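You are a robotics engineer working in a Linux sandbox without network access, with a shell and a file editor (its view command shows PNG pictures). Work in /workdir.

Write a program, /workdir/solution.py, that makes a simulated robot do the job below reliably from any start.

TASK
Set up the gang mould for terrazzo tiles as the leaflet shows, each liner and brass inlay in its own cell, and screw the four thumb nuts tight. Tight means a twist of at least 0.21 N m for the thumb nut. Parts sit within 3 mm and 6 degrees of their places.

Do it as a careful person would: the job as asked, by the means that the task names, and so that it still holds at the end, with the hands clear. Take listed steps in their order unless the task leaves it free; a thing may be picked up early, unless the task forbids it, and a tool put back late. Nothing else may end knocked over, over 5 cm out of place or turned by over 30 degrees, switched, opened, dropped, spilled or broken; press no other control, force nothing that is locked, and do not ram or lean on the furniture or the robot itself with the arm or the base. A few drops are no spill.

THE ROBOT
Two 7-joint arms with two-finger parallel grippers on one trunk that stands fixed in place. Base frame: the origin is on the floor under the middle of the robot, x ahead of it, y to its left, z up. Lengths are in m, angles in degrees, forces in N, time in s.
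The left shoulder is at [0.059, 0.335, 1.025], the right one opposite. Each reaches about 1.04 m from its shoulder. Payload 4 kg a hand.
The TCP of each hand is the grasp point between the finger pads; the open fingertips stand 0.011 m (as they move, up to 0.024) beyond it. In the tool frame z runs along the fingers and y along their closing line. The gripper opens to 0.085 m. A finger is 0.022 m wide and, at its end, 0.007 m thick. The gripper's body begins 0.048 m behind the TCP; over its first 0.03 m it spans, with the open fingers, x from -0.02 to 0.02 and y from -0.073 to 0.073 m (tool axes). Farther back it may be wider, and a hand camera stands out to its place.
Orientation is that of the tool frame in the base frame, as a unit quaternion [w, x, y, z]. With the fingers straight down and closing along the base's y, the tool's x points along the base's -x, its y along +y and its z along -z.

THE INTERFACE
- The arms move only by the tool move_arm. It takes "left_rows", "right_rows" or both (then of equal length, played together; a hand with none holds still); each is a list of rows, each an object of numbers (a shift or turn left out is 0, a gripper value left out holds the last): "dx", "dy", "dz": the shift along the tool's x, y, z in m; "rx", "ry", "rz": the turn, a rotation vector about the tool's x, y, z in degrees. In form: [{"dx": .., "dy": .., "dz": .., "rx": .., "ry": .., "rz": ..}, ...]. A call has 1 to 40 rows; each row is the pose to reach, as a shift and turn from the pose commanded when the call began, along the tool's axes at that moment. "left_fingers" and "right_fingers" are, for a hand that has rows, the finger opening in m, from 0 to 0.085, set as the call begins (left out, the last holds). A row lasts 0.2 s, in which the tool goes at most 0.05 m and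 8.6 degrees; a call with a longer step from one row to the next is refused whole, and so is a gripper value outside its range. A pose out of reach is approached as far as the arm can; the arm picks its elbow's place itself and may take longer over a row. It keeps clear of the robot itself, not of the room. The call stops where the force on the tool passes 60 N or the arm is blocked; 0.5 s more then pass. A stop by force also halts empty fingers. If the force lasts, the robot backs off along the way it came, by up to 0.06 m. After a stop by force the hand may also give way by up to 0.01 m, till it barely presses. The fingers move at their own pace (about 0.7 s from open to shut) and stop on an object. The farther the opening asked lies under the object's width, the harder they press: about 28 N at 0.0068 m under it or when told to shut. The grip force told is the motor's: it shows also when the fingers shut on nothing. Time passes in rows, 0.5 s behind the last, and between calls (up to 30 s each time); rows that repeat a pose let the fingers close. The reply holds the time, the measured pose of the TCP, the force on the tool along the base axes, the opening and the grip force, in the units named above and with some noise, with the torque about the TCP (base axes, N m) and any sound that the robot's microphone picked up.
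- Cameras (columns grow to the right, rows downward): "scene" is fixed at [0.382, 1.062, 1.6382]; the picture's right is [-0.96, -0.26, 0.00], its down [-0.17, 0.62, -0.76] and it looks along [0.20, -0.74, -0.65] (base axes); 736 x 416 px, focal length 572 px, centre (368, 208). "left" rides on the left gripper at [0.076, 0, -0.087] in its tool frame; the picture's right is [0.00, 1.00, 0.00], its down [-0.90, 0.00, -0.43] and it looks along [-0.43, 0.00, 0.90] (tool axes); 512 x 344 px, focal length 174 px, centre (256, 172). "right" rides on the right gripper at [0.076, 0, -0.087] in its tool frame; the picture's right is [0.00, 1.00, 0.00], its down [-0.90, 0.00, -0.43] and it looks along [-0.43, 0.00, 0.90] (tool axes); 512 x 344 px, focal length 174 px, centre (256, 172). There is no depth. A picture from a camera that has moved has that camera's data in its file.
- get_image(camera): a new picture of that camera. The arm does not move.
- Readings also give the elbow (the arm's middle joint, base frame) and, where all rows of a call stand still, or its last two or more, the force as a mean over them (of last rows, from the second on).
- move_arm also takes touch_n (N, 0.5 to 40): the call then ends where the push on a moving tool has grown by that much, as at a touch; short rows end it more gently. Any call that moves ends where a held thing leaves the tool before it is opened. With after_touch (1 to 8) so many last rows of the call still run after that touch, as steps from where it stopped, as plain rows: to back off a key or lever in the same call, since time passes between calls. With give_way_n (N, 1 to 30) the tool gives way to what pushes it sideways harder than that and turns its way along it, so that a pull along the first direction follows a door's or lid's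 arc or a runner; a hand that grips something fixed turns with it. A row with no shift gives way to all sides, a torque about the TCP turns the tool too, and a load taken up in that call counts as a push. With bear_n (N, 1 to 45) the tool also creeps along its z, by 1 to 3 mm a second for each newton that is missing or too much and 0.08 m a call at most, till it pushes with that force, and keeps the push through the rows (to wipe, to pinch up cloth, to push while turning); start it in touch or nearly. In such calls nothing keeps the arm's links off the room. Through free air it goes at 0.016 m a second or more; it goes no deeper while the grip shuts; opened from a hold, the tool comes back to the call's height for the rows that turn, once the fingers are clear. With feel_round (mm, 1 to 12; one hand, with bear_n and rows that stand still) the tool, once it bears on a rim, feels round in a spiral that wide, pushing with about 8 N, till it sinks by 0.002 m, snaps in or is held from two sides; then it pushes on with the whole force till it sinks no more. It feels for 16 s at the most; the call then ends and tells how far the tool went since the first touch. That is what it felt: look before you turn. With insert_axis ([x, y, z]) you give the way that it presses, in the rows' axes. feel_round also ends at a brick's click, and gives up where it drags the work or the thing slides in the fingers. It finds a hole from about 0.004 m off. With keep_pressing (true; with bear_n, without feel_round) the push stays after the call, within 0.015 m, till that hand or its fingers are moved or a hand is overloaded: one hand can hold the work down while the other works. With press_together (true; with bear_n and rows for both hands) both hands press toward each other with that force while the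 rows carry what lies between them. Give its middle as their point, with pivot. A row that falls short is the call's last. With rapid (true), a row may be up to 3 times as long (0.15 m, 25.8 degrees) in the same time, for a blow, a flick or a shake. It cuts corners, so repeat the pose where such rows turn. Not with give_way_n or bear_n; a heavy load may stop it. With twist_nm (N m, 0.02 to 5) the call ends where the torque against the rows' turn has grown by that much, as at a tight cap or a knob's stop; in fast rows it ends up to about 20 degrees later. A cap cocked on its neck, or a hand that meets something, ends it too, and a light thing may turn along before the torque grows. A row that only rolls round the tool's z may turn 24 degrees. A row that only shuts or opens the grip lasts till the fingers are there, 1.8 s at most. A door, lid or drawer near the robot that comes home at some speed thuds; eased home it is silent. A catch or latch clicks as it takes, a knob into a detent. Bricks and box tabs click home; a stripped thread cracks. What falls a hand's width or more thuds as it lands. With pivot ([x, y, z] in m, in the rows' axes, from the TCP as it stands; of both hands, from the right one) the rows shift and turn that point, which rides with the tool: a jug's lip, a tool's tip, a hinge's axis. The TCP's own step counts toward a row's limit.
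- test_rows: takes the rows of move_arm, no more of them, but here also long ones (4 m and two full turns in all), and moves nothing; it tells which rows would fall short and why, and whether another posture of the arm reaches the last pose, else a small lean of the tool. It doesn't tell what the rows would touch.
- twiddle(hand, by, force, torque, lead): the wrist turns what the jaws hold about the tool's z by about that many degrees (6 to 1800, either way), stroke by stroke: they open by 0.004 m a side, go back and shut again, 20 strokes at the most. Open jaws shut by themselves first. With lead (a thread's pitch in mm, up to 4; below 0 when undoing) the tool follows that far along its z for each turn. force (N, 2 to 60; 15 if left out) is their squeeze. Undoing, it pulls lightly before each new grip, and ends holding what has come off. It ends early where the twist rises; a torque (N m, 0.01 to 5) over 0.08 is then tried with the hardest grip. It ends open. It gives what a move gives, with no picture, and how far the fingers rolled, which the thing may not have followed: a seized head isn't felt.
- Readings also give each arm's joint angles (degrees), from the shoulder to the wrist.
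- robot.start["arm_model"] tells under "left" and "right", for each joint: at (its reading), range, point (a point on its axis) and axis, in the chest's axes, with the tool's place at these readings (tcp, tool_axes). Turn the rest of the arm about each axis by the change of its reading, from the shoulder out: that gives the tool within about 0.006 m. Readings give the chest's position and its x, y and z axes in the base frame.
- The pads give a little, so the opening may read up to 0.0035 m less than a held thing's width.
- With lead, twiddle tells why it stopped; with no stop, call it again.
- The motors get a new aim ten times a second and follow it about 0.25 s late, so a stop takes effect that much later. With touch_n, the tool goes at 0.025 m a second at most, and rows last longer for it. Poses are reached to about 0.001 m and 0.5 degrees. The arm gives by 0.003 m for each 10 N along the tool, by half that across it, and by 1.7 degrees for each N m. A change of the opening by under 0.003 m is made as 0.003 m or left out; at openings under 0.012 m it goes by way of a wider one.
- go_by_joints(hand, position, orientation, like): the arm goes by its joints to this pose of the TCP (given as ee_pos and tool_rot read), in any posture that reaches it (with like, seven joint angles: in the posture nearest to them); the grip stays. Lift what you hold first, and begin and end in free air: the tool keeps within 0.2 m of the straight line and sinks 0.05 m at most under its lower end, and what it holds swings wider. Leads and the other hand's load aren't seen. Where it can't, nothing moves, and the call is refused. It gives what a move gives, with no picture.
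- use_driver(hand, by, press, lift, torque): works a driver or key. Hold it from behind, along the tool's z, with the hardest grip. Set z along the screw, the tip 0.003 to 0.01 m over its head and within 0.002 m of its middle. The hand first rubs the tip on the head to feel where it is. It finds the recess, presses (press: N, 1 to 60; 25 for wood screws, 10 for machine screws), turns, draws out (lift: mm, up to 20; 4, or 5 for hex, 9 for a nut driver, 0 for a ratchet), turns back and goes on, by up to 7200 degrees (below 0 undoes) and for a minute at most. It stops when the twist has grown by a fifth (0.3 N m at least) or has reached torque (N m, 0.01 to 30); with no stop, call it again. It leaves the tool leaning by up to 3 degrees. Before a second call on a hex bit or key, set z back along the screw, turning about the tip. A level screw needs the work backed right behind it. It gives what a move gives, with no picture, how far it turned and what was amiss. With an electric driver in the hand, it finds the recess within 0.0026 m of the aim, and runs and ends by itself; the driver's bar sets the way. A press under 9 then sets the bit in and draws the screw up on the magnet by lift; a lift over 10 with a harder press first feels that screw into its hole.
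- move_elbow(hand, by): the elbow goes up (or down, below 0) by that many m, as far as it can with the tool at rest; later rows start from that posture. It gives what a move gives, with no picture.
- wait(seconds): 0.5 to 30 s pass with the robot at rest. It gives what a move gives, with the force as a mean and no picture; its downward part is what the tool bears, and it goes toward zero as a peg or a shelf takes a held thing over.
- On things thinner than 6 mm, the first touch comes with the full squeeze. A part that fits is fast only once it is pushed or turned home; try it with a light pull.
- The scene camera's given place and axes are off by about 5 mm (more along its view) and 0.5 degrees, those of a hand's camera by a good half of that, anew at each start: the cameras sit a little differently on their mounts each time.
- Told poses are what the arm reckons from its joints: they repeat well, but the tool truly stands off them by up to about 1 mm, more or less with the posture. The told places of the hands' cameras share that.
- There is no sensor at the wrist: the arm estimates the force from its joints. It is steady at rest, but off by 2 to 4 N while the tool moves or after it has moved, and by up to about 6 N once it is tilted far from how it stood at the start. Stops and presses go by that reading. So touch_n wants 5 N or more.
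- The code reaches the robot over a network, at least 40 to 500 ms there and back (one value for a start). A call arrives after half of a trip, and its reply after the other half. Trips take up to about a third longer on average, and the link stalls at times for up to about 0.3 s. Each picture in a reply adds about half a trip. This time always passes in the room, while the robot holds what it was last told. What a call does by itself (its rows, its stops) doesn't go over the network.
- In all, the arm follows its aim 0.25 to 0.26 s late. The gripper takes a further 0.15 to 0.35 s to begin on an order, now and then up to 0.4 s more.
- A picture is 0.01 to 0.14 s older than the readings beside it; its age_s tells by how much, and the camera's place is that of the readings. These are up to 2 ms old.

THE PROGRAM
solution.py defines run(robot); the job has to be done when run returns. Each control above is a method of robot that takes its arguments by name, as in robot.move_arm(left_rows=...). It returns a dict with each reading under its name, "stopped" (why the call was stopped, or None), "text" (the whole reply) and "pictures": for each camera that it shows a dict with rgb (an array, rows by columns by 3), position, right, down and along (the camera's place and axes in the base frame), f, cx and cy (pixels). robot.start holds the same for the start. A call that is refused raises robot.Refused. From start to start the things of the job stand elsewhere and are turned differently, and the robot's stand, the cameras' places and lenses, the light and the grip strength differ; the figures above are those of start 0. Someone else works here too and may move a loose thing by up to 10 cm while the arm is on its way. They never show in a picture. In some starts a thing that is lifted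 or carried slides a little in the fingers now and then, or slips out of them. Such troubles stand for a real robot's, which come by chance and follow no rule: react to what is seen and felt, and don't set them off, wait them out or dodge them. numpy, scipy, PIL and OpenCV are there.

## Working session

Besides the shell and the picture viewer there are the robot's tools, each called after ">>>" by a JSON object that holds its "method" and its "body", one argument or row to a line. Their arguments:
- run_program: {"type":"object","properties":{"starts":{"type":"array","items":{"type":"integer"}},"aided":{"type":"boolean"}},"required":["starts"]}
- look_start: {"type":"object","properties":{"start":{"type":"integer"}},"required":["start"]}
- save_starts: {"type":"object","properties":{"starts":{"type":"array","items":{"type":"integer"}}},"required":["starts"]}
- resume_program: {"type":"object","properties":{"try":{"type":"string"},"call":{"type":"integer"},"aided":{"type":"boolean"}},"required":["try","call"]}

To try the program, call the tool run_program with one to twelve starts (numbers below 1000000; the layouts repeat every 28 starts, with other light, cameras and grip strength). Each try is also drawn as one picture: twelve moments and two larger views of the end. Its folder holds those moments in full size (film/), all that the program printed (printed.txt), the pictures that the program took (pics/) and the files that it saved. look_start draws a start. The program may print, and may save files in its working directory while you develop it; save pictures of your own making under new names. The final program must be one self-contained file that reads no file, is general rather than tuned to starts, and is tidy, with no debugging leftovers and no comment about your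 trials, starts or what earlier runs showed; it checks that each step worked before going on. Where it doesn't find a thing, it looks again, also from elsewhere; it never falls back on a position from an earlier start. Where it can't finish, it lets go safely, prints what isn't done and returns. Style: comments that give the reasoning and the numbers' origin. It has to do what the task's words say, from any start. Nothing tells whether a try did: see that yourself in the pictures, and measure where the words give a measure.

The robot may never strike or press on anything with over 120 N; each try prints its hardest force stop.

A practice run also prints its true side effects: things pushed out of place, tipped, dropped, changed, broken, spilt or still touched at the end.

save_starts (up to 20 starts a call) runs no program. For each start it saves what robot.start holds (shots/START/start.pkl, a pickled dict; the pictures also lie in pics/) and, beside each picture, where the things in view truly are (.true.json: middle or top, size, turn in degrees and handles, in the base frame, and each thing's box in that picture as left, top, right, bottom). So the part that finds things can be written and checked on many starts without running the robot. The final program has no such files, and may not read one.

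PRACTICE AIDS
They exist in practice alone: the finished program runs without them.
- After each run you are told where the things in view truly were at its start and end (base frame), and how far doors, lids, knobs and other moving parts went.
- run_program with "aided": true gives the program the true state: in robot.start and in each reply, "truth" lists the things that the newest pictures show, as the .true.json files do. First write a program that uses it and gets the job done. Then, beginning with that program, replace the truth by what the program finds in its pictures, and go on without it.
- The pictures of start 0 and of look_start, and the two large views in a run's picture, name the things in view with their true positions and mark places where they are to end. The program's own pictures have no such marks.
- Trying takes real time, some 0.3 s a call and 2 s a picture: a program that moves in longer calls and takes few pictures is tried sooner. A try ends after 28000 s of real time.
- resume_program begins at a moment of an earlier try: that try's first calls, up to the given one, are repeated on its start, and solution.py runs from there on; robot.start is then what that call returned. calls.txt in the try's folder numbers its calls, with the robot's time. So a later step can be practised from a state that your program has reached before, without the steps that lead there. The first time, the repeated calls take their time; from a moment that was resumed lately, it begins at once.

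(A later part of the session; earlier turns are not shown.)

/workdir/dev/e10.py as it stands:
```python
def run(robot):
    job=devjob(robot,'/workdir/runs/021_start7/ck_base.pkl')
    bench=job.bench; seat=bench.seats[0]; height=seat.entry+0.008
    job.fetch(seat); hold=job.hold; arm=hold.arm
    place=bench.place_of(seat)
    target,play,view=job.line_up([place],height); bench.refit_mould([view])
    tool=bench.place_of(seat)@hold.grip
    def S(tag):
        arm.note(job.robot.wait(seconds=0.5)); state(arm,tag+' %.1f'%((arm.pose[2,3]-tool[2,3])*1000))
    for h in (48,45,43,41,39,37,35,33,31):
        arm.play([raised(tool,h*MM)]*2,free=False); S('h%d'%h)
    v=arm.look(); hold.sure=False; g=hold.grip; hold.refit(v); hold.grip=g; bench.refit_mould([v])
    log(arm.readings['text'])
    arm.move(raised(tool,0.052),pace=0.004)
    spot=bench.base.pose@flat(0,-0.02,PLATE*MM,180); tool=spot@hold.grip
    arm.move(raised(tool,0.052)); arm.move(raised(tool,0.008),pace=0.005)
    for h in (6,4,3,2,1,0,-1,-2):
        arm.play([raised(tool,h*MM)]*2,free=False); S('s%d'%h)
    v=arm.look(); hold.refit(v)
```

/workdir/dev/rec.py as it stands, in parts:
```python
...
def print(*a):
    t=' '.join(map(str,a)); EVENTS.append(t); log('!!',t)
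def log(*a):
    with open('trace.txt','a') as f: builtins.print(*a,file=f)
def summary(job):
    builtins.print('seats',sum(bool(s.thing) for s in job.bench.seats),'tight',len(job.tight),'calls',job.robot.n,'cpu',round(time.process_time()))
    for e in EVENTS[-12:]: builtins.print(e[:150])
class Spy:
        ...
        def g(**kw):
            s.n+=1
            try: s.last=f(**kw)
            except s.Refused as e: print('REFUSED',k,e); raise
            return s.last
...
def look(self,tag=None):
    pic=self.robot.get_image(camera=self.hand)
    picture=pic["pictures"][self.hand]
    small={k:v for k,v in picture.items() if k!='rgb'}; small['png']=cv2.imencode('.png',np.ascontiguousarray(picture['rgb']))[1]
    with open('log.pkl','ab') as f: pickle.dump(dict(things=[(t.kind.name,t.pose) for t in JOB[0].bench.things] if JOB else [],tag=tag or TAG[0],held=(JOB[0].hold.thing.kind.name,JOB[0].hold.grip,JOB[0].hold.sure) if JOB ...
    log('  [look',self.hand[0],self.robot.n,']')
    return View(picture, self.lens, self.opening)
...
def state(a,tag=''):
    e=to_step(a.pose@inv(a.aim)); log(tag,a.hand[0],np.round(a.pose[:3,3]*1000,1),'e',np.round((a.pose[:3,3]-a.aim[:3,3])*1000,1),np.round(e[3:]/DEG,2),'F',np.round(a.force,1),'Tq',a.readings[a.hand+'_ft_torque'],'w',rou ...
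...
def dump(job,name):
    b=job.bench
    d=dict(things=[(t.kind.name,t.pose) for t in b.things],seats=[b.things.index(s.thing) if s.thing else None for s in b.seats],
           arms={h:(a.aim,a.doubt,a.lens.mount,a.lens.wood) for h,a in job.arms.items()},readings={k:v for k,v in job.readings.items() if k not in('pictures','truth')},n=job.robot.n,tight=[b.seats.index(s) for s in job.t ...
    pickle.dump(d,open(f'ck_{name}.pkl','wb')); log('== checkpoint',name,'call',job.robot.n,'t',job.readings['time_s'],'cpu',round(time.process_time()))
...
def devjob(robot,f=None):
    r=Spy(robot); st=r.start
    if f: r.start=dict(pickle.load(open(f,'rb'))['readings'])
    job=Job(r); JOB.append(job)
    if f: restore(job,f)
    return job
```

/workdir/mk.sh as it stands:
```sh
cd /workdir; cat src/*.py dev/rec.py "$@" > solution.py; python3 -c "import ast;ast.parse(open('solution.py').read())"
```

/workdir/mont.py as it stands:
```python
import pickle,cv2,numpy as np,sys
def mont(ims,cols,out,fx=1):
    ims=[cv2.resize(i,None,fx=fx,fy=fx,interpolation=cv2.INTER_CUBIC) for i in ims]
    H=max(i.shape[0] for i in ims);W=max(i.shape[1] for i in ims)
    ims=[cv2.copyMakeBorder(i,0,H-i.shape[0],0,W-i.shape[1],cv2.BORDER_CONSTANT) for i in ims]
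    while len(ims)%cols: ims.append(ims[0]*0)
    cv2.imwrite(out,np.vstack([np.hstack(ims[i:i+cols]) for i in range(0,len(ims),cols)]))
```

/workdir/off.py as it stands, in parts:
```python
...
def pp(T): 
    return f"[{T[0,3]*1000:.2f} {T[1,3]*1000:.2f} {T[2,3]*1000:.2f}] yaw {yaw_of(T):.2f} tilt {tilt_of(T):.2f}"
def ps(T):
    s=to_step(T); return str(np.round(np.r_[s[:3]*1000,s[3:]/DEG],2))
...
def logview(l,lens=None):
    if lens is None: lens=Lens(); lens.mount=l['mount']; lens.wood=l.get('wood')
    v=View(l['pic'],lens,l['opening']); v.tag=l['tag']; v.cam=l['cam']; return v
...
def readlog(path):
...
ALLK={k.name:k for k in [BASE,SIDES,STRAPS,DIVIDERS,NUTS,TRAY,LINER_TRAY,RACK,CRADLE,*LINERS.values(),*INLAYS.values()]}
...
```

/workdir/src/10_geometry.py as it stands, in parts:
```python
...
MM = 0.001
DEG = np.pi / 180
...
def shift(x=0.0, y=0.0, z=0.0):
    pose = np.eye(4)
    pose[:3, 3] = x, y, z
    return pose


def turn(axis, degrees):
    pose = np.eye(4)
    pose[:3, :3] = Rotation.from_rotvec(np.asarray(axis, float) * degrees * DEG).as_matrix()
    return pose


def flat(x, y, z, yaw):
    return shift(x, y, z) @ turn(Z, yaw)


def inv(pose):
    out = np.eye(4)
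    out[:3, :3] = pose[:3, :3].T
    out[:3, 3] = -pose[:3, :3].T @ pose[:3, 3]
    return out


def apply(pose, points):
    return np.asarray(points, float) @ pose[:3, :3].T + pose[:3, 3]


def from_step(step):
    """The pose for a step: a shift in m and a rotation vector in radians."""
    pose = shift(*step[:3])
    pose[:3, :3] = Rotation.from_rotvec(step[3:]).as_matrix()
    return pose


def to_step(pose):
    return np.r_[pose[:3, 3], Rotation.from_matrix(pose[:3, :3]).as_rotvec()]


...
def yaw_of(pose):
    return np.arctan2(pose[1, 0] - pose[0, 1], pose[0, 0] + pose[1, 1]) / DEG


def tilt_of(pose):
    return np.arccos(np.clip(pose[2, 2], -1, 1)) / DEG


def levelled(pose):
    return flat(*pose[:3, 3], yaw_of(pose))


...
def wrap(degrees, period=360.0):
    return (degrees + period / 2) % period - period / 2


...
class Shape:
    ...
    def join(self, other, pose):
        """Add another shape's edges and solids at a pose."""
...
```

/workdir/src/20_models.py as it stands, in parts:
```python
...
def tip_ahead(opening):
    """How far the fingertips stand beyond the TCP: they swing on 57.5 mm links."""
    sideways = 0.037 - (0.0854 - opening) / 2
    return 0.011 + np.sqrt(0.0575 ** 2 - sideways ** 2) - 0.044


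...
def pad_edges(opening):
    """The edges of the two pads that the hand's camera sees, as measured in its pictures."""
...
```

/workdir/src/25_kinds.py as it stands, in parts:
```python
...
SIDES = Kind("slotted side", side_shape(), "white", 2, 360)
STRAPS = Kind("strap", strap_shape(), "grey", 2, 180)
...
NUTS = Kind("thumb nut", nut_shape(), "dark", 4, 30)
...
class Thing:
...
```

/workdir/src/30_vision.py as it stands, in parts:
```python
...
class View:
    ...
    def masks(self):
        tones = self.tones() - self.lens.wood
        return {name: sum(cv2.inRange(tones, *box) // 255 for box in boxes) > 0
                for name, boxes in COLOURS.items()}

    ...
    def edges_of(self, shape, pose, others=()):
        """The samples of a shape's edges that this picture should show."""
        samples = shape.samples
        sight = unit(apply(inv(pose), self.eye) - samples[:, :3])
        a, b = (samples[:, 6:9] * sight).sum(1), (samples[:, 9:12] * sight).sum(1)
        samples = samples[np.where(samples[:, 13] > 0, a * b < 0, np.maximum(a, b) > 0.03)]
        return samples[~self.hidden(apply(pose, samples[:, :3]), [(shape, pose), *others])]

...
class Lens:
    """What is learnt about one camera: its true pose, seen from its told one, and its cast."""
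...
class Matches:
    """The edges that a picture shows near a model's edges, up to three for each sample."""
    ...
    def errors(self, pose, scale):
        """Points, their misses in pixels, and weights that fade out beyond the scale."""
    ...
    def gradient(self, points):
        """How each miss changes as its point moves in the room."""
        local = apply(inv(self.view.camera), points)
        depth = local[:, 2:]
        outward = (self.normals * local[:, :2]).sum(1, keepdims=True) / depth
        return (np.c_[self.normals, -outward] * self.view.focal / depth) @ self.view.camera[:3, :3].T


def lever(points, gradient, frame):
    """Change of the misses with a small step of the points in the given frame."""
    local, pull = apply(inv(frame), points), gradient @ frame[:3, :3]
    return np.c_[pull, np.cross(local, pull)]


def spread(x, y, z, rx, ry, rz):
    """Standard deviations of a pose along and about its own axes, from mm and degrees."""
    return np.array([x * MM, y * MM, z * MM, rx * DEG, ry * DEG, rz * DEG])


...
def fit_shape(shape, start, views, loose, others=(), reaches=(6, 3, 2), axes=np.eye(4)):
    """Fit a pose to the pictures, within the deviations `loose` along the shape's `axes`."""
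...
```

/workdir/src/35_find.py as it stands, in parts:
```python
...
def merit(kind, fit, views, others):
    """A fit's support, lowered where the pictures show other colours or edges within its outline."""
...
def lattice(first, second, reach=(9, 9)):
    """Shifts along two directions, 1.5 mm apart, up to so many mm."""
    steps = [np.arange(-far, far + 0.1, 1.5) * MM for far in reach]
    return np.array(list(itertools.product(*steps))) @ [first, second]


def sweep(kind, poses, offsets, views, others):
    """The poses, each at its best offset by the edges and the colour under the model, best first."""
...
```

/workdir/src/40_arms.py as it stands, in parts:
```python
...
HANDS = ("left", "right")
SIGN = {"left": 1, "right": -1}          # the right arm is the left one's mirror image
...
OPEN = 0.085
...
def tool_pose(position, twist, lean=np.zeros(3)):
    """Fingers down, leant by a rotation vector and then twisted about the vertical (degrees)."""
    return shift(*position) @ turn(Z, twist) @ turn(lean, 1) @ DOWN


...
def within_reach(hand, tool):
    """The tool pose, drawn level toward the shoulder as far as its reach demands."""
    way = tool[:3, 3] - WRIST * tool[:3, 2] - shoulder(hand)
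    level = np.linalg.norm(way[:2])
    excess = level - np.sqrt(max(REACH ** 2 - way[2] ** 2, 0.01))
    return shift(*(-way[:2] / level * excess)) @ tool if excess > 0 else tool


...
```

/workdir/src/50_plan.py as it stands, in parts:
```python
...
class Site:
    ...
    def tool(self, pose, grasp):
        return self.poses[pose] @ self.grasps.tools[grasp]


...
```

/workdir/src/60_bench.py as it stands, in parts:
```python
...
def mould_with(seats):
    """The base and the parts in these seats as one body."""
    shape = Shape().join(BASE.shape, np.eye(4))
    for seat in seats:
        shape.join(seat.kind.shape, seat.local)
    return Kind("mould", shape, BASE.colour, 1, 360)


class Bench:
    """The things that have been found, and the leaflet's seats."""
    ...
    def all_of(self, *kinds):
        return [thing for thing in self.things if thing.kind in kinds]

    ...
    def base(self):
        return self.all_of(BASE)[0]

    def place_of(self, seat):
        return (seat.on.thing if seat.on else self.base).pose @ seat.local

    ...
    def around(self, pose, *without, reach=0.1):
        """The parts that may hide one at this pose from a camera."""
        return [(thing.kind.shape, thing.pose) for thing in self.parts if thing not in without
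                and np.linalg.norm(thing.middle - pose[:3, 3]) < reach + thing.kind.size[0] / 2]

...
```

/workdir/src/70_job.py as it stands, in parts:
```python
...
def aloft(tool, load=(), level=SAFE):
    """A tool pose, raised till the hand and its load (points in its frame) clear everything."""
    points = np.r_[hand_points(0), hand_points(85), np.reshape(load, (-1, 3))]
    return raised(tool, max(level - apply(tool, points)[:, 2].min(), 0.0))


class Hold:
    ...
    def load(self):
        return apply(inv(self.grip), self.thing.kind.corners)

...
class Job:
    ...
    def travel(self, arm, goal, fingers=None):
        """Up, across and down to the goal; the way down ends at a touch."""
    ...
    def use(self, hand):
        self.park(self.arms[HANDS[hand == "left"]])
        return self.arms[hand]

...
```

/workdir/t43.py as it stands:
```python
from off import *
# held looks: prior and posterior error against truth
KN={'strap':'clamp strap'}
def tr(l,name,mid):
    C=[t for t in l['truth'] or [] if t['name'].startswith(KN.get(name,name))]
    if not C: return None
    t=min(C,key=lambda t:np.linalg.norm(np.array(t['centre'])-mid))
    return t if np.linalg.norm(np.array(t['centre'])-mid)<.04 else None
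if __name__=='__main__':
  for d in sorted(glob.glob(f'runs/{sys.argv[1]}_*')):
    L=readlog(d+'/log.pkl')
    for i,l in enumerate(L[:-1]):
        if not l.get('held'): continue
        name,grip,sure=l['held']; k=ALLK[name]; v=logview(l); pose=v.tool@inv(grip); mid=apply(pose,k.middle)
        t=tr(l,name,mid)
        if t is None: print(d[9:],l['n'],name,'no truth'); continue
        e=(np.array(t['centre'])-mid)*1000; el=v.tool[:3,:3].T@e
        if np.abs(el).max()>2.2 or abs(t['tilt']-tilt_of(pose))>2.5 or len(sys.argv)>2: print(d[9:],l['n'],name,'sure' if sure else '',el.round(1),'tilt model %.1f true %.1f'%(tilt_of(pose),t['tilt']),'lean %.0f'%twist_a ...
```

View /workdir/v/a.png

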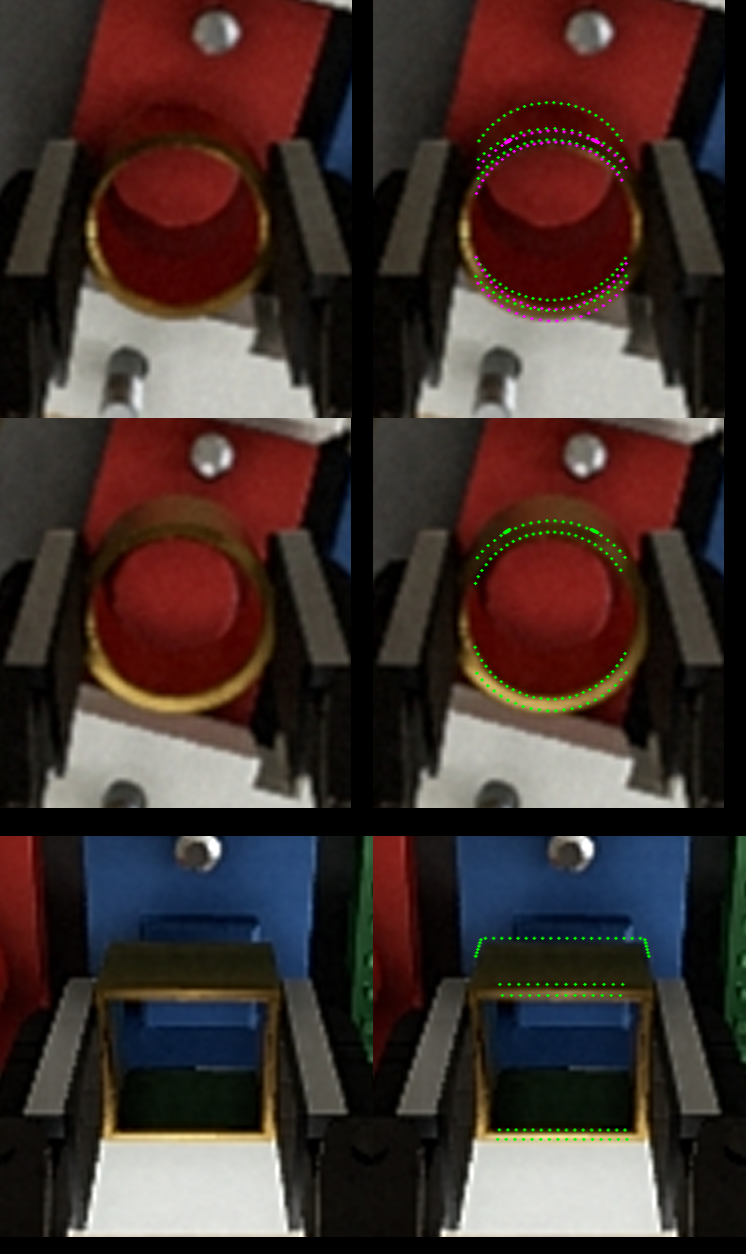

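```bash
cd /workdir && cat > t45.py <<'E'
from off import *
from t43 import tr
import time
rng=np.random.default_rng(0); OUT=[]
def parts(kind,fit,view):
    outline=view.outline(kind.shape.solids,fit.pose); covered=(outline>0)&view.free
    return (fit.support,fit.length,merit(kind,fit,[view],()),view.masks[kind.colour][covered].mean() if covered.any() else 0)
for d in sorted(glob.glob('runs/023_*')):
    L=readlog(d+'/log.pkl')
    for i,l in enumerate(L[:-1]):
        if not l.get('held'): continue
        name,grip,sure=l['held']; kind=ALLK[name]; view=logview(l); true=view.tool@inv(grip); width=l['opening']
        if not sure or (kind is NUTS and l['n']>500): continue
        pads=apply(grip,Z*(tip_ahead(width)-5*MM)); axes0=flat(*pads,np.arctan2(grip[1,1],grip[0,1])/DEG-90)
        for case in range(2):
            ang=0 if not case else rng.choice([-1,1])*rng.uniform(0,20)*(rng.random()<.7); sh=np.zeros(3) if not case else np.array([rng.uniform(-4,4),0,rng.uniform(0,5)])*MM
            pose=true@axes0@shift(*sh)@turn(Y,ang)@inv(axes0); g=inv(pose)@view.tool
            pads=apply(g,Z*(tip_ahead(width)-5*MM)); axes=flat(*pads,np.arctan2(g[1,1],g[0,1])/DEG-90)
            loose=spread(2,0.3,1.5,0.3,2,0.4)
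            turned=[pose@axes@turn(Y,a)@inv(axes) for a in range(-24,25,3)]
            offsets=lattice(view.tool[:3,0],view.tool[:3,2],(9,9))
            starts=[(pose,spread(2,0.3,0.15,0.3,0.15,0.4)),(pose,loose)]+[(s,loose) for s in sweep(kind,turned,offsets,[view],())[:6]]
            fits=[fit_shape(kind.shape,s,[view],p,(),(4,3,2,1.5),axes) for s,p in starts]
            def err(T): 
                e=to_step(inv(true@shift(*kind.middle*0))@T); return np.linalg.norm(e[:2])*1000,e[2]*1000,np.linalg.norm(e[3:])/DEG
            def chg(T):
                e=to_step(inv(pose@axes)@T@axes); return e[0]*1000,e[2]*1000,e[4]/DEG
            OUT.append(dict(run=d[9:],n=l['n'],name=name,case=case,ang=ang,sh=sh*1000,R=np.array([(*parts(kind,f,view),*err(f.pose),*chg(f.pose)) for f in fits])))
pickle.dump(OUT,open('held.pkl','wb')); print(len(OUT))
E
time python3 t45.py
```

```text
186
real	0m26.219s
user	0m32.556s
sys	0m0.394s
```

```bash
cd /workdir && cat > t46.py <<'E'
import pickle,numpy as np,itertools
np.set_printoptions(suppress=True,linewidth=200,precision=2)
O=pickle.load(open('held.pkl','rb'))
V={'merit':lambda R:R[:,2],'m*sqrtL':lambda R:R[:,2]*R[:,1]**.5,'m*L':lambda R:R[:,2]*R[:,1],
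'(s-.2)L':lambda R:np.maximum(R[:,0]-.2,1e-3)*R[:,1],'(s-.3)L':lambda R:np.maximum(R[:,0]-.3,1e-3)*R[:,1],'(s-.2)Lc':lambda R:np.maximum(R[:,0]-.2,1e-3)*R[:,1]*np.minimum(1,.2+R[:,3]),'sL':lambda R:R[:,0]*R[:,1],'s':lambda R:R[:,0],'s*sqrtL':lambda R:R[:,0]*R[:,1]**.5}
for name,f in V.items():
  for hab in (1.2,1.5):
    bad=[[],[]]
    for o in O:
        R=o['R']; s=f(R).copy(); s[0]*=hab; s[1]*=1.1; r=R[s.argmax()]
        if r[6]>5 or r[4]>3.5 or abs(r[5])>4: bad[o['case']].append(o)
    print(name,hab,len(bad[0]),len(bad[1]),[(o['run'][5:],o['n'],o['name'][:3]) for o in bad[0]], {k:sum(o['name'].split()[-1]==k for o in bad[1]) for k in ('side','strap','liner','inlay','divider','nut')})
print({k:sum(o['name'].split()[-1]==k for o in O)//2 for k in ('side','strap','liner','inlay','divider','nut')})
E
python3 t46.py
```

```text
merit 1.2 3 17 [('2', 177, 'rou'), ('3', 331, 'div'), ('8', 324, 'div')] {'side': 0, 'strap': 1, 'liner': 0, 'inlay': 6, 'divider': 10, 'nut': 0}
merit 1.5 2 18 [('2', 177, 'rou'), ('8', 324, 'div')] {'side': 0, 'strap': 1, 'liner': 1, 'inlay': 6, 'divider': 9, 'nut': 1}
m*sqrtL 1.2 2 16 [('2', 282, 'div'), ('3', 331, 'div')] {'side': 0, 'strap': 1, 'liner': 0, 'inlay': 5, 'divider': 10, 'nut': 0}
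m*sqrtL 1.5 0 15 [] {'side': 0, 'strap': 1, 'liner': 0, 'inlay': 6, 'divider': 8, 'nut': 0}
m*L 1.2 2 16 [('1', 245, 'div'), ('2', 282, 'div')] {'side': 0, 'strap': 1, 'liner': 0, 'inlay': 5, 'divider': 10, 'nut': 0}
m*L 1.5 0 15 [] {'side': 0, 'strap': 1, 'liner': 0, 'inlay': 6, 'divider': 8, 'nut': 0}
(s-.2)L 1.2 2 17 [('2', 282, 'div'), ('3', 331, 'div')] {'side': 0, 'strap': 0, 'liner': 1, 'inlay': 5, 'divider': 11, 'nut': 0}
(s-.2)L 1.5 0 15 [] {'side': 0, 'strap': 0, 'liner': 1, 'inlay': 5, 'divider': 9, 'nut': 0}
(s-.3)L 1.2 4 17 [('2', 177, 'rou'), ('2', 282, 'div'), ('3', 331, 'div'), ('8', 93, 'gre')] {'side': 0, 'strap': 0, 'liner': 1, 'inlay': 5, 'divider': 11, 'nut': 0}
(s-.3)L 1.5 2 16 [('2', 177, 'rou'), ('3', 331, 'div')] {'side': 0, 'strap': 0, 'liner': 1, 'inlay': 5, 'divider': 10, 'nut': 0}
(s-.2)Lc 1.2 3 17 [('0', 291, 'div'), ('2', 282, 'div'), ('3', 331, 'div')] {'side': 0, 'strap': 0, 'liner': 1, 'inlay': 5, 'divider': 11, 'nut': 0}
(s-.2)Lc 1.5 0 15 [] {'side': 0, 'strap': 0, 'liner': 1, 'inlay': 5, 'divider': 9, 'nut': 0}
sL 1.2 1 18 [('2', 282, 'div')] {'side': 0, 'strap': 1, 'liner': 1, 'inlay': 5, 'divider': 11, 'nut': 0}
sL 1.5 0 25 [] {'side': 0, 'strap': 1, 'liner': 4, 'inlay': 7, 'divider': 11, 'nut': 2}
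s 1.2 2 19 [('2', 177, 'rou'), ('3', 331, 'div')] {'side': 0, 'strap': 1, 'liner': 2, 'inlay': 6, 'divider': 9, 'nut': 1}
s 1.5 1 27 [('2', 177, 'rou')] {'side': 0, 'strap': 2, 'liner': 6, 'inlay': 6, 'divider': 11, 'nut': 2}
s*sqrtL 1.2 1 18 [('3', 331, 'div')] {'side': 0, 'strap': 2, 'liner': 1, 'inlay': 5, 'divider': 10, 'nut': 0}
s*sqrtL 1.5 0 26 [] {'side': 0, 'strap': 2, 'liner': 5, 'inlay': 6, 'divider': 11, 'nut': 2}
{'side': 14, 'strap': 14, 'liner': 19, 'inlay': 12, 'divider': 25, 'nut': 9}
```

```bash
cd /workdir && cat > t47.py <<'E'
from off import *
from t43 import tr
# true slides between grip and first held look
for d in sorted(glob.glob(f'runs/{sys.argv[1]}_*')):
    L=readlog(d+'/log.pkl'); n=0; out=[]
    for a,l in zip(L,L[1:]):
        if not l.get('held') or a.get('held'): continue
        name,grip,sure=l['held']; k=ALLK[name]; v=logview(l)
        C=[p for nm,p in l['things'] if nm==name]; p0=min(C,key=lambda p:np.linalg.norm((p@grip)[:2,3]-a['aim'][:2,3]))
        t0=tr(a,name,apply(p0,k.middle)); t1=tr(l,name,apply(v.tool@inv(grip),k.middle))
        if t0 is None or t1 is None: continue
        n+=1
        e=(apply(inv(v.tool),t1['centre'])-apply(inv(p0@grip),t0['centre']))*1000
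        dyaw=wrap((t1['yaw']-yaw_of(v.tool@inv(grip)))-(t0['yaw']-yaw_of(p0)),k.period or 1)
        if abs(e[0])>1.6 or abs(e[2])>1.6 or t1['tilt']>1: out.append(f"   {l['n']} {name} {e.round(1)} tilt {t0['tilt']}({tilt_of(p0):.0f})->{t1['tilt']} dyaw {dyaw:.0f}")
    print(d,n); print('\n'.join(out))
E
python3 t47.py 023; for s in 1 3 8; do grep -B4 -A1 -i 'left the\|leaves\|slip' runs/023_start$s/trace.txt | cut -c1-170 | head -12; done
```

```text
runs/023_start0 17
   190 square inlay [-0.  -0.2 -0.1] tilt 22(20)->2 dyaw 1
runs/023_start1 16

runs/023_start2 16

runs/023_start3 17
   208 square inlay [ 1.7  0.9 -0.4] tilt 0(0)->0 dyaw 0
   224 hexagon inlay [-1.5  1.   3.9] tilt 18(17)->2 dyaw 1
   314 divider [1.3 0.9 3.4] tilt 0(0)->1 dyaw 1
   331 divider [0.2 0.9 4.8] tilt 0(0)->2 dyaw 1
runs/023_start7 5
   70 slotted side [-0.5 -0.2  2. ] tilt 0(0)->0 dyaw 0
   103 red liner [ 0.7  0.7 -1. ] tilt 13(12)->2 dyaw 1
runs/023_start8 16
   145 red liner [-2.3 -2.  -0.3] tilt 15(16)->1 dyaw 1
   223 square inlay [-0.3  0.5 -2. ] tilt 0(0)->0 dyaw 1
   241 hexagon inlay [ 0.3 -1.6 -0. ] tilt 18(12)->7 dyaw -2
  plan blue liner left True 1.64 5.0 24.6 6.0 6.0
  [look l 121 ]
  confirm blue liner 0.6 0.53 [ 0.36 -0.26  0.    0.    0.   -0.16]
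gripped 24.6 l [615.2  92.1 784.2] e [ 0.3 -0.1  0.5] [-0.07  0.22  0.08] F [ 0.4  1.2 -0.2] Tq [-0.27, 0.11, 0.12] w 25.3 24.6 t 295.0  
!! 298 s: stopped in row 3 (left hand): the held thing left the tool; the commanded pose is now the measured one
  [look l 128 ]
  plan red liner left True 1.24 10.0 48.3 6.0 6.0
  [look l 102 ]
  confirm red liner 0.45 0.4 [-1.34  1.2   0.    0.    0.   -0.02]
gripped 48.3 l [586.9 -94.8 774.2] e [-0.2  0.2  0.3] [-0.01  0.09 -0.16] F [0.1 2.1 1. ] Tq [-0.26, -0.1, -0.08] w 48.5 36.5 t 222.4  
!! 225 s: stopped in row 3 (left hand): the held thing left the tool; the commanded pose is now the measured one
  [look l 109 ]
  plan red liner right True 2.19 5.0 28.1 6.0 4.0
  [look r 101 ]
  confirm red liner 0.42 0.37 [-0.14  0.13  0.47 -0.95  1.68  0.37]
gripped 28.1 r [ 513.3 -133.5  779.4] e [ 0.4 -0.4  0.1] [0.01 0.17 0.07] F [-1.4 -1.8  1.2] Tq [0.24, -0.09, 0.18] w 28.1 19.7 t 250.1  
!! 251 s: stopped in row 4 (right hand): the held thing left the tool; the commanded pose is now the measured one
  [look l 112 ]
```

```bash
cd /workdir && grep -H '^!!' runs/023_*/trace.txt | cut -c10-150; grep -h 'felt' runs/023_*/trace.txt | sed -E 's/.*felt ([-0-9.]+) (\[[^]]*\]).* t [0-9.]+/\1 \2/' | cut -c1-150; cat runs/023_start3/printed.txt | head -30; ls runs/023_start3
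```

```text
start1/trace.txt:!! 298 s: stopped in row 3 (left hand): the held thing left the tool; the commanded pose is now the measured one
start2/trace.txt:!! 1624 s: stopped in row 3 (right hand): the force on the tool changed by as much as was asked; the commanded pose now lies
start2/trace.txt:!! While setting a part aside: stopped in row 2 (right hand): the arm was blocked; the commanded pose is now the measured on
start2/trace.txt:!! 1633 s: stopped in row 11 (right hand): the arm was blocked; the commanded pose is now the measured one
start2/trace.txt:!! While setting a part aside: stopped in row 2 (right hand): the arm was blocked; the commanded pose is now the measured on
start2/trace.txt:!! 1640 s: stopped in row 2 (right hand): the arm was blocked; the commanded pose is now the measured one
start2/trace.txt:!! While setting a part aside: stopped in row 2 (right hand): the arm was blocked; the commanded pose is now the measured on
start2/trace.txt:!! 1646 s: stopped in row 2 (right hand): the arm was blocked; the commanded pose is now the measured one
start2/trace.txt:!! While setting a part aside: stopped in row 1 (right hand): the arm was blocked; the commanded pose is now the measured on
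start2/trace.txt:!! 1652 s: stopped in row 2 (right hand): the arm was blocked; the commanded pose is now the measured one
start2/trace.txt:!! While setting a part aside: stopped in row 1 (right hand): the arm was blocked; the commanded pose is now the measured on
start2/trace.txt:!! 1658 s: stopped in row 2 (right hand): the arm was blocked; the commanded pose is now the measured one
start2/trace.txt:!! GIVE UP stopped in row 2 (right hand): the arm was blocked; the commanded pose is now the measured one
start2/trace.txt:!! While setting a part aside: stopped in row 1 (right hand): the arm was blocked; the commanded pose is now the measured on
start3/trace.txt:!! 225 s: stopped in row 3 (left hand): the held thing left the tool; the commanded pose is now the measured one
start3/trace.txt:!! 657 s: the hexagon inlay does not go in
start3/trace.txt:!! 1480 s: the thumb nut 2 does not go in
start3/trace.txt:!! 1532 s: the mould is not where it was
start3/trace.txt:!! 1562 s: the mould is not where it was
start3/trace.txt:!! 1591 s: the mould is not where it was
start3/trace.txt:!! 1621 s: the mould is not where it was
start3/trace.txt:!! 1651 s: the mould is not where it was
start3/trace.txt:!! GIVE UP the mould is not where it was
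start7/trace.txt:!! 273 s: the fingers did not close on the yellow liner
start7/trace.txt:!! 333 s: stopped in row 1 (left hand): the held thing left the tool; the commanded pose is now the measured one
start7/trace.txt:!! 380 s: the fingers did not close on the yellow liner
start7/trace.txt:!! 433 s: the fingers did not close on the yellow liner
start7/trace.txt:!! 481 s: the fingers did not close on the yellow liner
start7/trace.txt:!! 531 s: the fingers did not close on the yellow liner
start7/trace.txt:!! GIVE UP the fingers did not close on the yellow liner
start8/trace.txt:!! 251 s: stopped in row 4 (right hand): the held thing left the tool; the commanded pose is now the measured one
start8/trace.txt:!! 1752 s: the mould is not where it was
start8/trace.txt:!! 1788 s: no way was found to bring the thumb nut 4
start8/trace.txt:!! 1822 s: the mould is not where it was
start8/trace.txt:!! 1855 s: the mould is not where it was
start8/trace.txt:!! 1888 s: the mould is not where it was
start8/trace.txt:!! 1924 s: the mould is not where it was
start8/trace.txt:!! GIVE UP the mould is not where it was
0.0 [0.5 1.8]  3 (left hand): it sank and bears again, or is held from 
-0.4 [2.5 1.6]  3 (left hand): it sank and bears again, or is held from 
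7.9 [0.2 2.9]  3 (left hand): it sank and bears again, or is held from 
0.3 [-1.2  1.9]  3 (left hand): it sank and bears again, or is held from 
9.6 [0.9 1. ]  3 (left hand): it sank and bears again, or is held from 
8.8 [1.1 1.3]  3 (left hand): it sank and bears again, or is held from 
7.9 [ 4.7 -3.6]  
0.1 [ 0.5 -0.6]  3 (right hand): it sank and bears again, or is held fro 
0.1 [-0.8 -0.3]  3 (left hand): it sank and bears again, or is held from 
-0.2 [0.2 0.9]  
-0.4 [-1.8 -1.9]  
0.5 [-2.3  1. ]  
-0.0 [ 0.3 -2. ]  3 (right hand): it sank and bears again, or is held fro 
2.1 [-0.2 -1.4]  
6.5 [-0.8 -2.3]  
0.4 [0.6 0.8]  3 (left hand): it sank and bears again, or is held from 
0.4 [-1.7  0.7]  3 (left hand): it sank and bears again, or is held from 
0.7 [-1.  -0.7]  
0.2 [-1.  0.]  3 (left hand): it sank and bears again, or is held from 
0.3 [-0.5  0.6]  
-3.0 [-3.9  1. ]  3 (right hand): it sank and bears again, or is held fro 
1.1 [-2.8 -0.4]  
0.3 [-3.3 -0.1]  
0.3 [-0.9  1.6]  3 (left hand): it sank and bears again, or is held from 
13.3 [ 2.4 -2. ]  
13.2 [ 2.1 -1.9]  3 (right hand): it sank and bears again, or is held fro 
12.3 [ 2.4 -1.7]  
0.7 [ 1.3 -0.6]  3 (right hand): it sank and bears again, or is held fro 
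3.8 [-0.3 -1.1]  3 (right hand): it sank and bears again, or is held fro 
3.3 [ 1.5 -0.2]  
2.9 [ 1.3 -1.1]  
3.1 [ 0.9 -1.3]  
3.1 [ 0.9 -0.5]  
3.7 [3.  1.1]  3 (right hand): it sank and bears again, or is held fro 
2.7 [-0.1 -0. ]  
2.5 [ 0.3 -0.7]  
2.4 [0.8 1.5]  
3.9 [-0.4  2.1]  
3.8 [-0.3  2.1]  
3.9 [-1.  -1.2]  
2.5 [-0.7 -2.3]  3 (right hand): it sank and bears again, or is held fro 
4.9 [0.4 0.6]  3 (right hand): it sank and bears again, or is held fro 
4.4 [ 1.5 -1.9]  
4.2 [ 3.7 -1.5]  
26.5 [-0.2  0.1]  
24.8 [1.2 2.9]  
23.0 [1.9 4.8]  
0.2 [-1.2 -1.9]  3 (right hand): it sank and bears again, or is held fro 
13.8 [0.6 2.2]  3 (right hand): it sank and bears again, or is held fro 
12.9 [1.2 2.1]  
11.5 [0.8 2.2]  
1.7 [1.5 1. ]  3 (left hand): it sank and bears again, or is held from 
0.5 [1.2 0.5]  3 (left hand): it sank and bears again, or is held from 
0.2 [ 0.6 -0.1]  3 (left hand): it sank and bears again, or is held from 
1.8 [ 0.6 -0.3]  3 (right hand): it sank and bears again, or is held fro 
10.9 [ 4.1 -0.1]  
10.6 [3.  0.5]  
10.7 [ 1.9 -0.3]  3 (right hand): it sank and bears again, or is held fro 
0.2 [-0.6 -1.4]  3 (left hand): it sank and bears again, or is held from 
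-4.1 [1.  9.3]  3 (right hand): it sank and bears again, or is held fro 
seats 17 tight 1 calls 731 cpu 81
225 s: stopped in row 3 (left hand): the held thing left the tool; the commanded pose is now the measured one
657 s: the hexagon inlay does not go in
1480 s: the thumb nut 2 does not go in
1532 s: the mould is not where it was
1562 s: the mould is not where it was
1591 s: the mould is not where it was
1621 s: the mould is not where it was
1651 s: the mould is not where it was
GIVE UP the mould is not where it was
calls.txt
ck_0.pkl
ck_1.pkl
ck_10.pkl
ck_11.pkl
ck_12.pkl
ck_13.pkl
ck_14.pkl
ck_15.pkl
ck_16.pkl
ck_2.pkl
ck_3.pkl
ck_4.pkl
ck_5.pkl
ck_6.pkl
ck_7.pkl
ck_8.pkl
ck_9.pkl
ck_base.pkl
ck_t16.pkl
film
film.png
log.pkl
pics
printed.txt
solution.py
trace.txt
```

```bash
cd /workdir && cat > t48.py <<'E'
from off import *
# joint fit of mount and mould pose over a run's views; scatter of single-view mould fits before and after
def bench_of(l):
    b=Bench(); b.things=[Thing(ALLK[n],p) for n,p in l['things']]
    for s in b.seats:
        for t in b.all_of(s.kind):
            if (not s.on or s.on.thing) and np.linalg.norm(t.pose[:3,3]-b.place_of(s)[:3,3])<.004: s.thing=t
    return b
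def setup(l,lens):
    b=bench_of(l); v=logview(l,lens)
    seats=tuple(s for s in b.seats if s.thing and s.kind in (SIDES,STRAPS))
    others=b.around(b.base.pose,b.base,*[s.thing for s in seats],reach=.2)
    if l.get('held'): others=[o for o in others]+[(ALLK[l['held'][0]].shape,v.tool@inv(l['held'][1]))]
    return v,mould_with(seats),levelled(b.base.pose),others
def joint(S,padviews,lens,pose,noise=1.0):
    prior=spread(3,3,3,.3,.3,.3)**-2.
    for reach in (3,2,1.5,1.5):
        M=[Matches(v,s,pose,reach) for v,m,p,o in S for s in [v.edges_of(m.shape,pose,o)] if len(s)]
        P=[Matches(v,pad_edges(v.opening),v.tool,reach) for v in padviews]
        for scale in np.array([.6,.45,.3,.3])*reach:
            A=np.diag(np.r_[prior,spread(5,5,.02,.005,.005,3)**-2.]); b=np.r_[-prior*to_step(lens.mount),np.zeros(6)]
            for m in M+P:
                pts,miss,w=m.errors(pose if m in M else m.view.tool,scale); g=m.gradient(pts)
                J=np.c_[-lever(pts,g,m.view.camera),lever(pts,g,pose)*(m in M)]; w=w/max(1,scale)**2
                A=A+J.T@(J*w[:,None]); b=b-J.T@(miss*w)
            x=np.linalg.solve(A,b); lens.mount=lens.mount@from_step(x[:6]); pose=pose@from_step(x[6:])
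    return pose
def scatter(S,pose):
    E=[]
    for v,m,p,o in S:
        f=fit_shape(m.shape,pose,[v],spread(3,3,.1,.03,.03,2),o,(4,3,2,1.5))
        if f.length>300: E.append(np.r_[to_step(inv(pose)@f.pose)[[0,1,5]]/(MM,MM,DEG),f.support])
    E=np.array(E); return E[:,:3].std(0).round(2),E[:,3].mean().round(3)
if __name__=='__main__':
  for d in sorted(glob.glob(f'runs/{sys.argv[1]}_*')):
    L=readlog(d+'/log.pkl'); n0=pickle.load(open(d+'/ck_base.pkl','rb'))['n']
    for h in HANDS:
        K=[l for l in L if l['cam']==h and n0<=l['n']<420 and np.linalg.norm(l['aim'][:2,3]-dict(l['things'])['base'][:2,3])<.15]
        if len(K)<4: continue
        lens=Lens(); lens.mount=K[0]['mount'].copy(); lens.wood=K[0]['wood']; S=[setup(l,lens) for l in K]
        pv=[logview(l,lens) for l in L[:12] if l['cam']==h][:6]
        m0=lens.mount.copy(); pose=S[len(S)//2][2]; before=scatter(S,pose)
        pose=joint(S,pv,lens,pose)
        print(d[9:],h[0],len(K),ps(m0),'->',ps(lens.mount),*before,*scatter(S,pose),pp(pose)[:16],pp(pose)[22:36],flush=True)
E
time python3 t48.py 023
```

```text
start0 l 25 [-1.06 -2.68  2.82  0.23  0.07  0.09] -> [-1.38 -2.74  3.4   0.    0.16 -0.02] [0.6  0.64 0.18] 0.583 [0.32 0.3  0.17] 0.6 [742.28 40.02 74 yaw -83.73 til
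start0 r 14 [-0.51  1.93  1.37  0.12 -0.12  0.12] -> [-0.18  1.67  1.85 -0.09 -0.21  0.21] [0.39 0.42 0.07] 0.666 [0.31 0.24 0.08] 0.665 [742.77 40.21 74 yaw -83.78 til
start1 l 17 [-1.64  1.25 -1.17  0.06 -0.08 -0.05] -> [-1.45  1.16 -0.78 -0.06 -0.09  0.14] [0.61 0.44 0.11] 0.586 [0.41 0.31 0.13] 0.589 [732.39 -9.44 74 yaw -94.25 til
start1 r 28 [ 0.93  0.37 -1.51  0.14  0.04  0.06] -> [ 1.23  0.28 -0.65 -0.17  0.    0.01] [0.63 0.72 0.11] 0.589 [0.3  0.21 0.11] 0.592 [731.76 -9.92 73 yaw -93.86 til
start2 l 20 [ 1.88 -0.04  2.57 -0.05 -0.01 -0.02] -> [ 1.26  0.82  4.1   0.04  0.15 -0.06] [0.69 0.78 0.13] 0.598 [0.36 0.21 0.13] 0.614 [713.16 15.93 73 yaw -87.00 til
start2 r 20 [-0.59 -0.4  -0.01  0.1  -0.01  0.15] -> [-0.64 -0.53  0.62 -0.2   0.07  0.11] [0.61 0.48 0.15] 0.544 [0.41 0.35 0.15] 0.566 [713.14 16.16 74 yaw -87.22 til
start3 l 9 [ 0.65  0.05 -1.84  0.09 -0.22 -0.08] -> [ 0.4  -0.42 -1.63 -0.28 -0.16 -0.14] [0.73 0.51 0.1 ] 0.564 [0.18 0.23 0.1 ] 0.564 [728.99 -80.66 7  yaw -94.66 ti
start3 r 37 [-0.59  1.47 -2.17  0.31  0.17 -0.16] -> [-0.7   1.29 -1.31  0.05  0.3  -0.16] [0.45 0.72 0.14] 0.563 [0.33 0.28 0.13] 0.577 [728.59 -80.13 7  yaw -94.51 ti
start7 l 22 [-0.83  0.51  2.53  0.18 -0.11  0.05] -> [-0.94 -0.07  2.9  -0.22 -0.07  0.03] [0.7  0.34 0.09] 0.581 [0.2  0.19 0.1 ] 0.591 [724.67 155.59 7  yaw -88.82 ti
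start8 l 8 [ 1.32  1.91  2.75  0.17 -0.06 -0.14] -> [ 1.32  0.93  3.16 -0.53 -0.1  -0.11] [1.02 0.76 0.11] 0.561 [0.38 0.33 0.1 ] 0.561 [729.35 -83.73 7  yaw 87.60 til
start8 r 35 [ 0.62 -0.22 -2.94  0.2  -0.07  0.1 ] -> [ 1.42  0.05 -2.11 -0.01 -0.28  0.11] [1.03 0.74 0.12] 0.612 [0.39 0.26 0.14] 0.624 [728.75 -85.26 7  yaw 87.87 til
real	0m32.538s
user	0m32.516s
sys	0m0.216s
```

```bash
cd /workdir && cat >> dev/rec.py <<'E'
def autock(robot,pat='*'):
    import glob
    def d(f):
        r=pickle.load(open(f,'rb'))['readings']; s=robot.start
        return sum(np.abs(np.array(r[k])-s[k]).sum() for k in ('left_joint angles','right_joint angles'))+abs(r['time_s']-s['time_s'])*.02
    f=min(glob.glob(f'/workdir/runs/{pat}/ck_*.pkl'),key=d); log('resuming',f,d(f)); builtins.print('resuming',f,round(d(f),2)); return f
E
cat > dev/e11.py <<'E'
def run(robot):
    job=devjob(robot,autock(robot,'023*')); base=job.bench.base
    for hand in HANDS:
        arm=job.use(hand)
        for twist,lean,h in ((0,0,.85),(60,0,.83),(120,0,.85),(180,0,.83),(180,25,.84),(130,25,.83),(90,0,.88),(-30,0,.83)):
            tool=tool_pose((*base.pose[:2,3]-(.02,0),h),twist*SIGN[hand],lean*Y)
            try: job.travel(arm,within_reach(hand,aloft(tool)),OPEN); arm.look(); state(arm,f'{twist} {lean}')
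            except Trouble as e: print(e)
    summary(job)
E
bash mk.sh dev/e11.py; grep -h 'checkpoint base' runs/023_start{0,2,3,8}/trace.txt
```

```text
== checkpoint base call 41 t 102.8 cpu 29
== checkpoint base call 41 t 91.3 cpu 31
== checkpoint base call 41 t 88.9 cpu 29
== checkpoint base call 41 t 103.8 cpu 31
```

>>> {"method": "resume_program", "body": {
  "try": "023_start8",
  "call": 41,
  "aided": true
}}

```text
start 8: the program ran to its end; ended at 211 s after 48 calls; force stops 0; side effects: none; picture: runs/024_start8/film.png
truly, at the start (base frame, m): gang mould base middle [0.747, -0.073, 0.767], turned 95.0 degrees; slotted side middle [0.685, 0.164, 0.771], turned 0.0 degrees; clamp strap middle [0.685, 0.336, 0.761], turned 0.0 degrees; slotted side middle [0.685, 0.221, 0.771], turned 0.0 degrees; clamp strap middle [0.685, 0.279, 0.761], turned 0.0 degrees; divider middle [0.585, -0.295, 0.77], turned -90.0 degrees; divider middle [0.635, -0.295, 0.77], turned -90.0 degrees; divider middle [0.685, -0.295, 0.77], turned -90.0 degrees; divider middle [0.735, -0.295, 0.77], turned -90.0 degrees; divider middle [0.785, -0.295, 0.77], turned -90.0 degrees; round inlay middle [0.756, -0.397, 0.758], turned -7.0 degrees; red liner middle [0.523, -0.139, 0.753], turned -177.0 degrees; square inlay middle [0.593, -0.374, 0.758], turned 142.0 degrees; blue liner middle [0.561, 0.061, 0.756], turned 155.0 degrees; green liner middle [0.61, -0.178, 0.755], turned 14.0 degrees; hexagon inlay middle [0.838, -0.418, 0.755], turned -18.0 degrees
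truly, at the end (base frame, m): gang mould base middle [0.73, -0.084, 0.767], turned 88.0 degrees; slotted side middle [0.685, 0.164, 0.771], turned 0.0 degrees; clamp strap middle [0.685, 0.336, 0.761], turned 0.0 degrees; slotted side middle [0.685, 0.221, 0.771], turned 0.0 degrees; clamp strap middle [0.685, 0.279, 0.761], turned 0.0 degrees; divider middle [0.585, -0.295, 0.77], turned -90.0 degrees; divider middle [0.635, -0.295, 0.77], turned -90.0 degrees; divider middle [0.685, -0.295, 0.77], turned -90.0 degrees; divider middle [0.735, -0.295, 0.77], turned -90.0 degrees; divider middle [0.785, -0.295, 0.77], turned -90.0 degrees; red liner middle [0.523, -0.139, 0.753], turned -177.0 degrees; square inlay middle [0.593, -0.374, 0.758], turned 142.0 degrees; blue liner middle [0.561, 0.061, 0.756], turned 155.0 degrees; green liner middle [0.61, -0.178, 0.755], turned 14.0 degrees; hexagon inlay middle [0.838, -0.418, 0.755], turned -18.0 degrees; yellow liner middle [0.578, -0.023, 0.756], turned -87.0 degrees
resuming /workdir/runs/023_start8/ck_base.pkl 0.1
seats 0 tight 0 calls 89 cpu 1
```

>>> {"method": "resume_program", "body": {
  "try": "023_start2",
  "call": 41,
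  "aided": true
}}

```text
start 2: the program ran to its end; ended at 204 s after 48 calls; force stops 0; side effects: none; picture: runs/025_start2/film.png
truly, at the start (base frame, m): gang mould base middle [0.747, 0.001, 0.767], turned -95.0 degrees; slotted side middle [0.712, 0.209, 0.771], turned -1.0 degrees; clamp strap middle [0.715, 0.381, 0.761], turned -1.0 degrees; slotted side middle [0.713, 0.266, 0.771], turned -1.0 degrees; clamp strap middle [0.714, 0.324, 0.761], turned -1.0 degrees; divider middle [0.585, -0.245, 0.77], turned -90.0 degrees; divider middle [0.635, -0.245, 0.77], turned -90.0 degrees; divider middle [0.685, -0.245, 0.77], turned -90.0 degrees; divider middle [0.735, -0.245, 0.77], turned -90.0 degrees; divider middle [0.785, -0.245, 0.77], turned -90.0 degrees; round inlay middle [0.606, -0.329, 0.758], turned -143.0 degrees; red liner middle [0.568, -0.057, 0.756], turned 71.0 degrees; square inlay middle [0.536, -0.27, 0.755], turned 1.0 degrees; blue liner middle [0.572, 0.106, 0.756], turned -86.0 degrees; green liner middle [0.587, -0.128, 0.755], turned -86.0 degrees; hexagon inlay middle [0.685, -0.334, 0.758], turned -90.0 degrees
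truly, at the end (base frame, m): gang mould base middle [0.713, 0.016, 0.767], turned -87.0 degrees; slotted side middle [0.712, 0.209, 0.771], turned -1.0 degrees; clamp strap middle [0.715, 0.381, 0.761], turned -1.0 degrees; slotted side middle [0.713, 0.266, 0.771], turned -1.0 degrees; clamp strap middle [0.714, 0.324, 0.761], turned -1.0 degrees; divider middle [0.585, -0.245, 0.77], turned -90.0 degrees; divider middle [0.635, -0.245, 0.77], turned -90.0 degrees; divider middle [0.685, -0.245, 0.77], turned -90.0 degrees; divider middle [0.735, -0.245, 0.77], turned -90.0 degrees; divider middle [0.785, -0.245, 0.77], turned -90.0 degrees; round inlay middle [0.606, -0.329, 0.758], turned -143.0 degrees; red liner middle [0.568, -0.057, 0.756], turned 71.0 degrees; square inlay middle [0.536, -0.27, 0.755], turned 1.0 degrees; blue liner middle [0.572, 0.106, 0.756], turned -86.0 degrees; green liner middle [0.587, -0.128, 0.755], turned -86.0 degrees; hexagon inlay middle [0.685, -0.334, 0.758], turned -90.0 degrees
resuming /workdir/runs/023_start2/ck_base.pkl 0.0
seats 0 tight 0 calls 89 cpu 1
```

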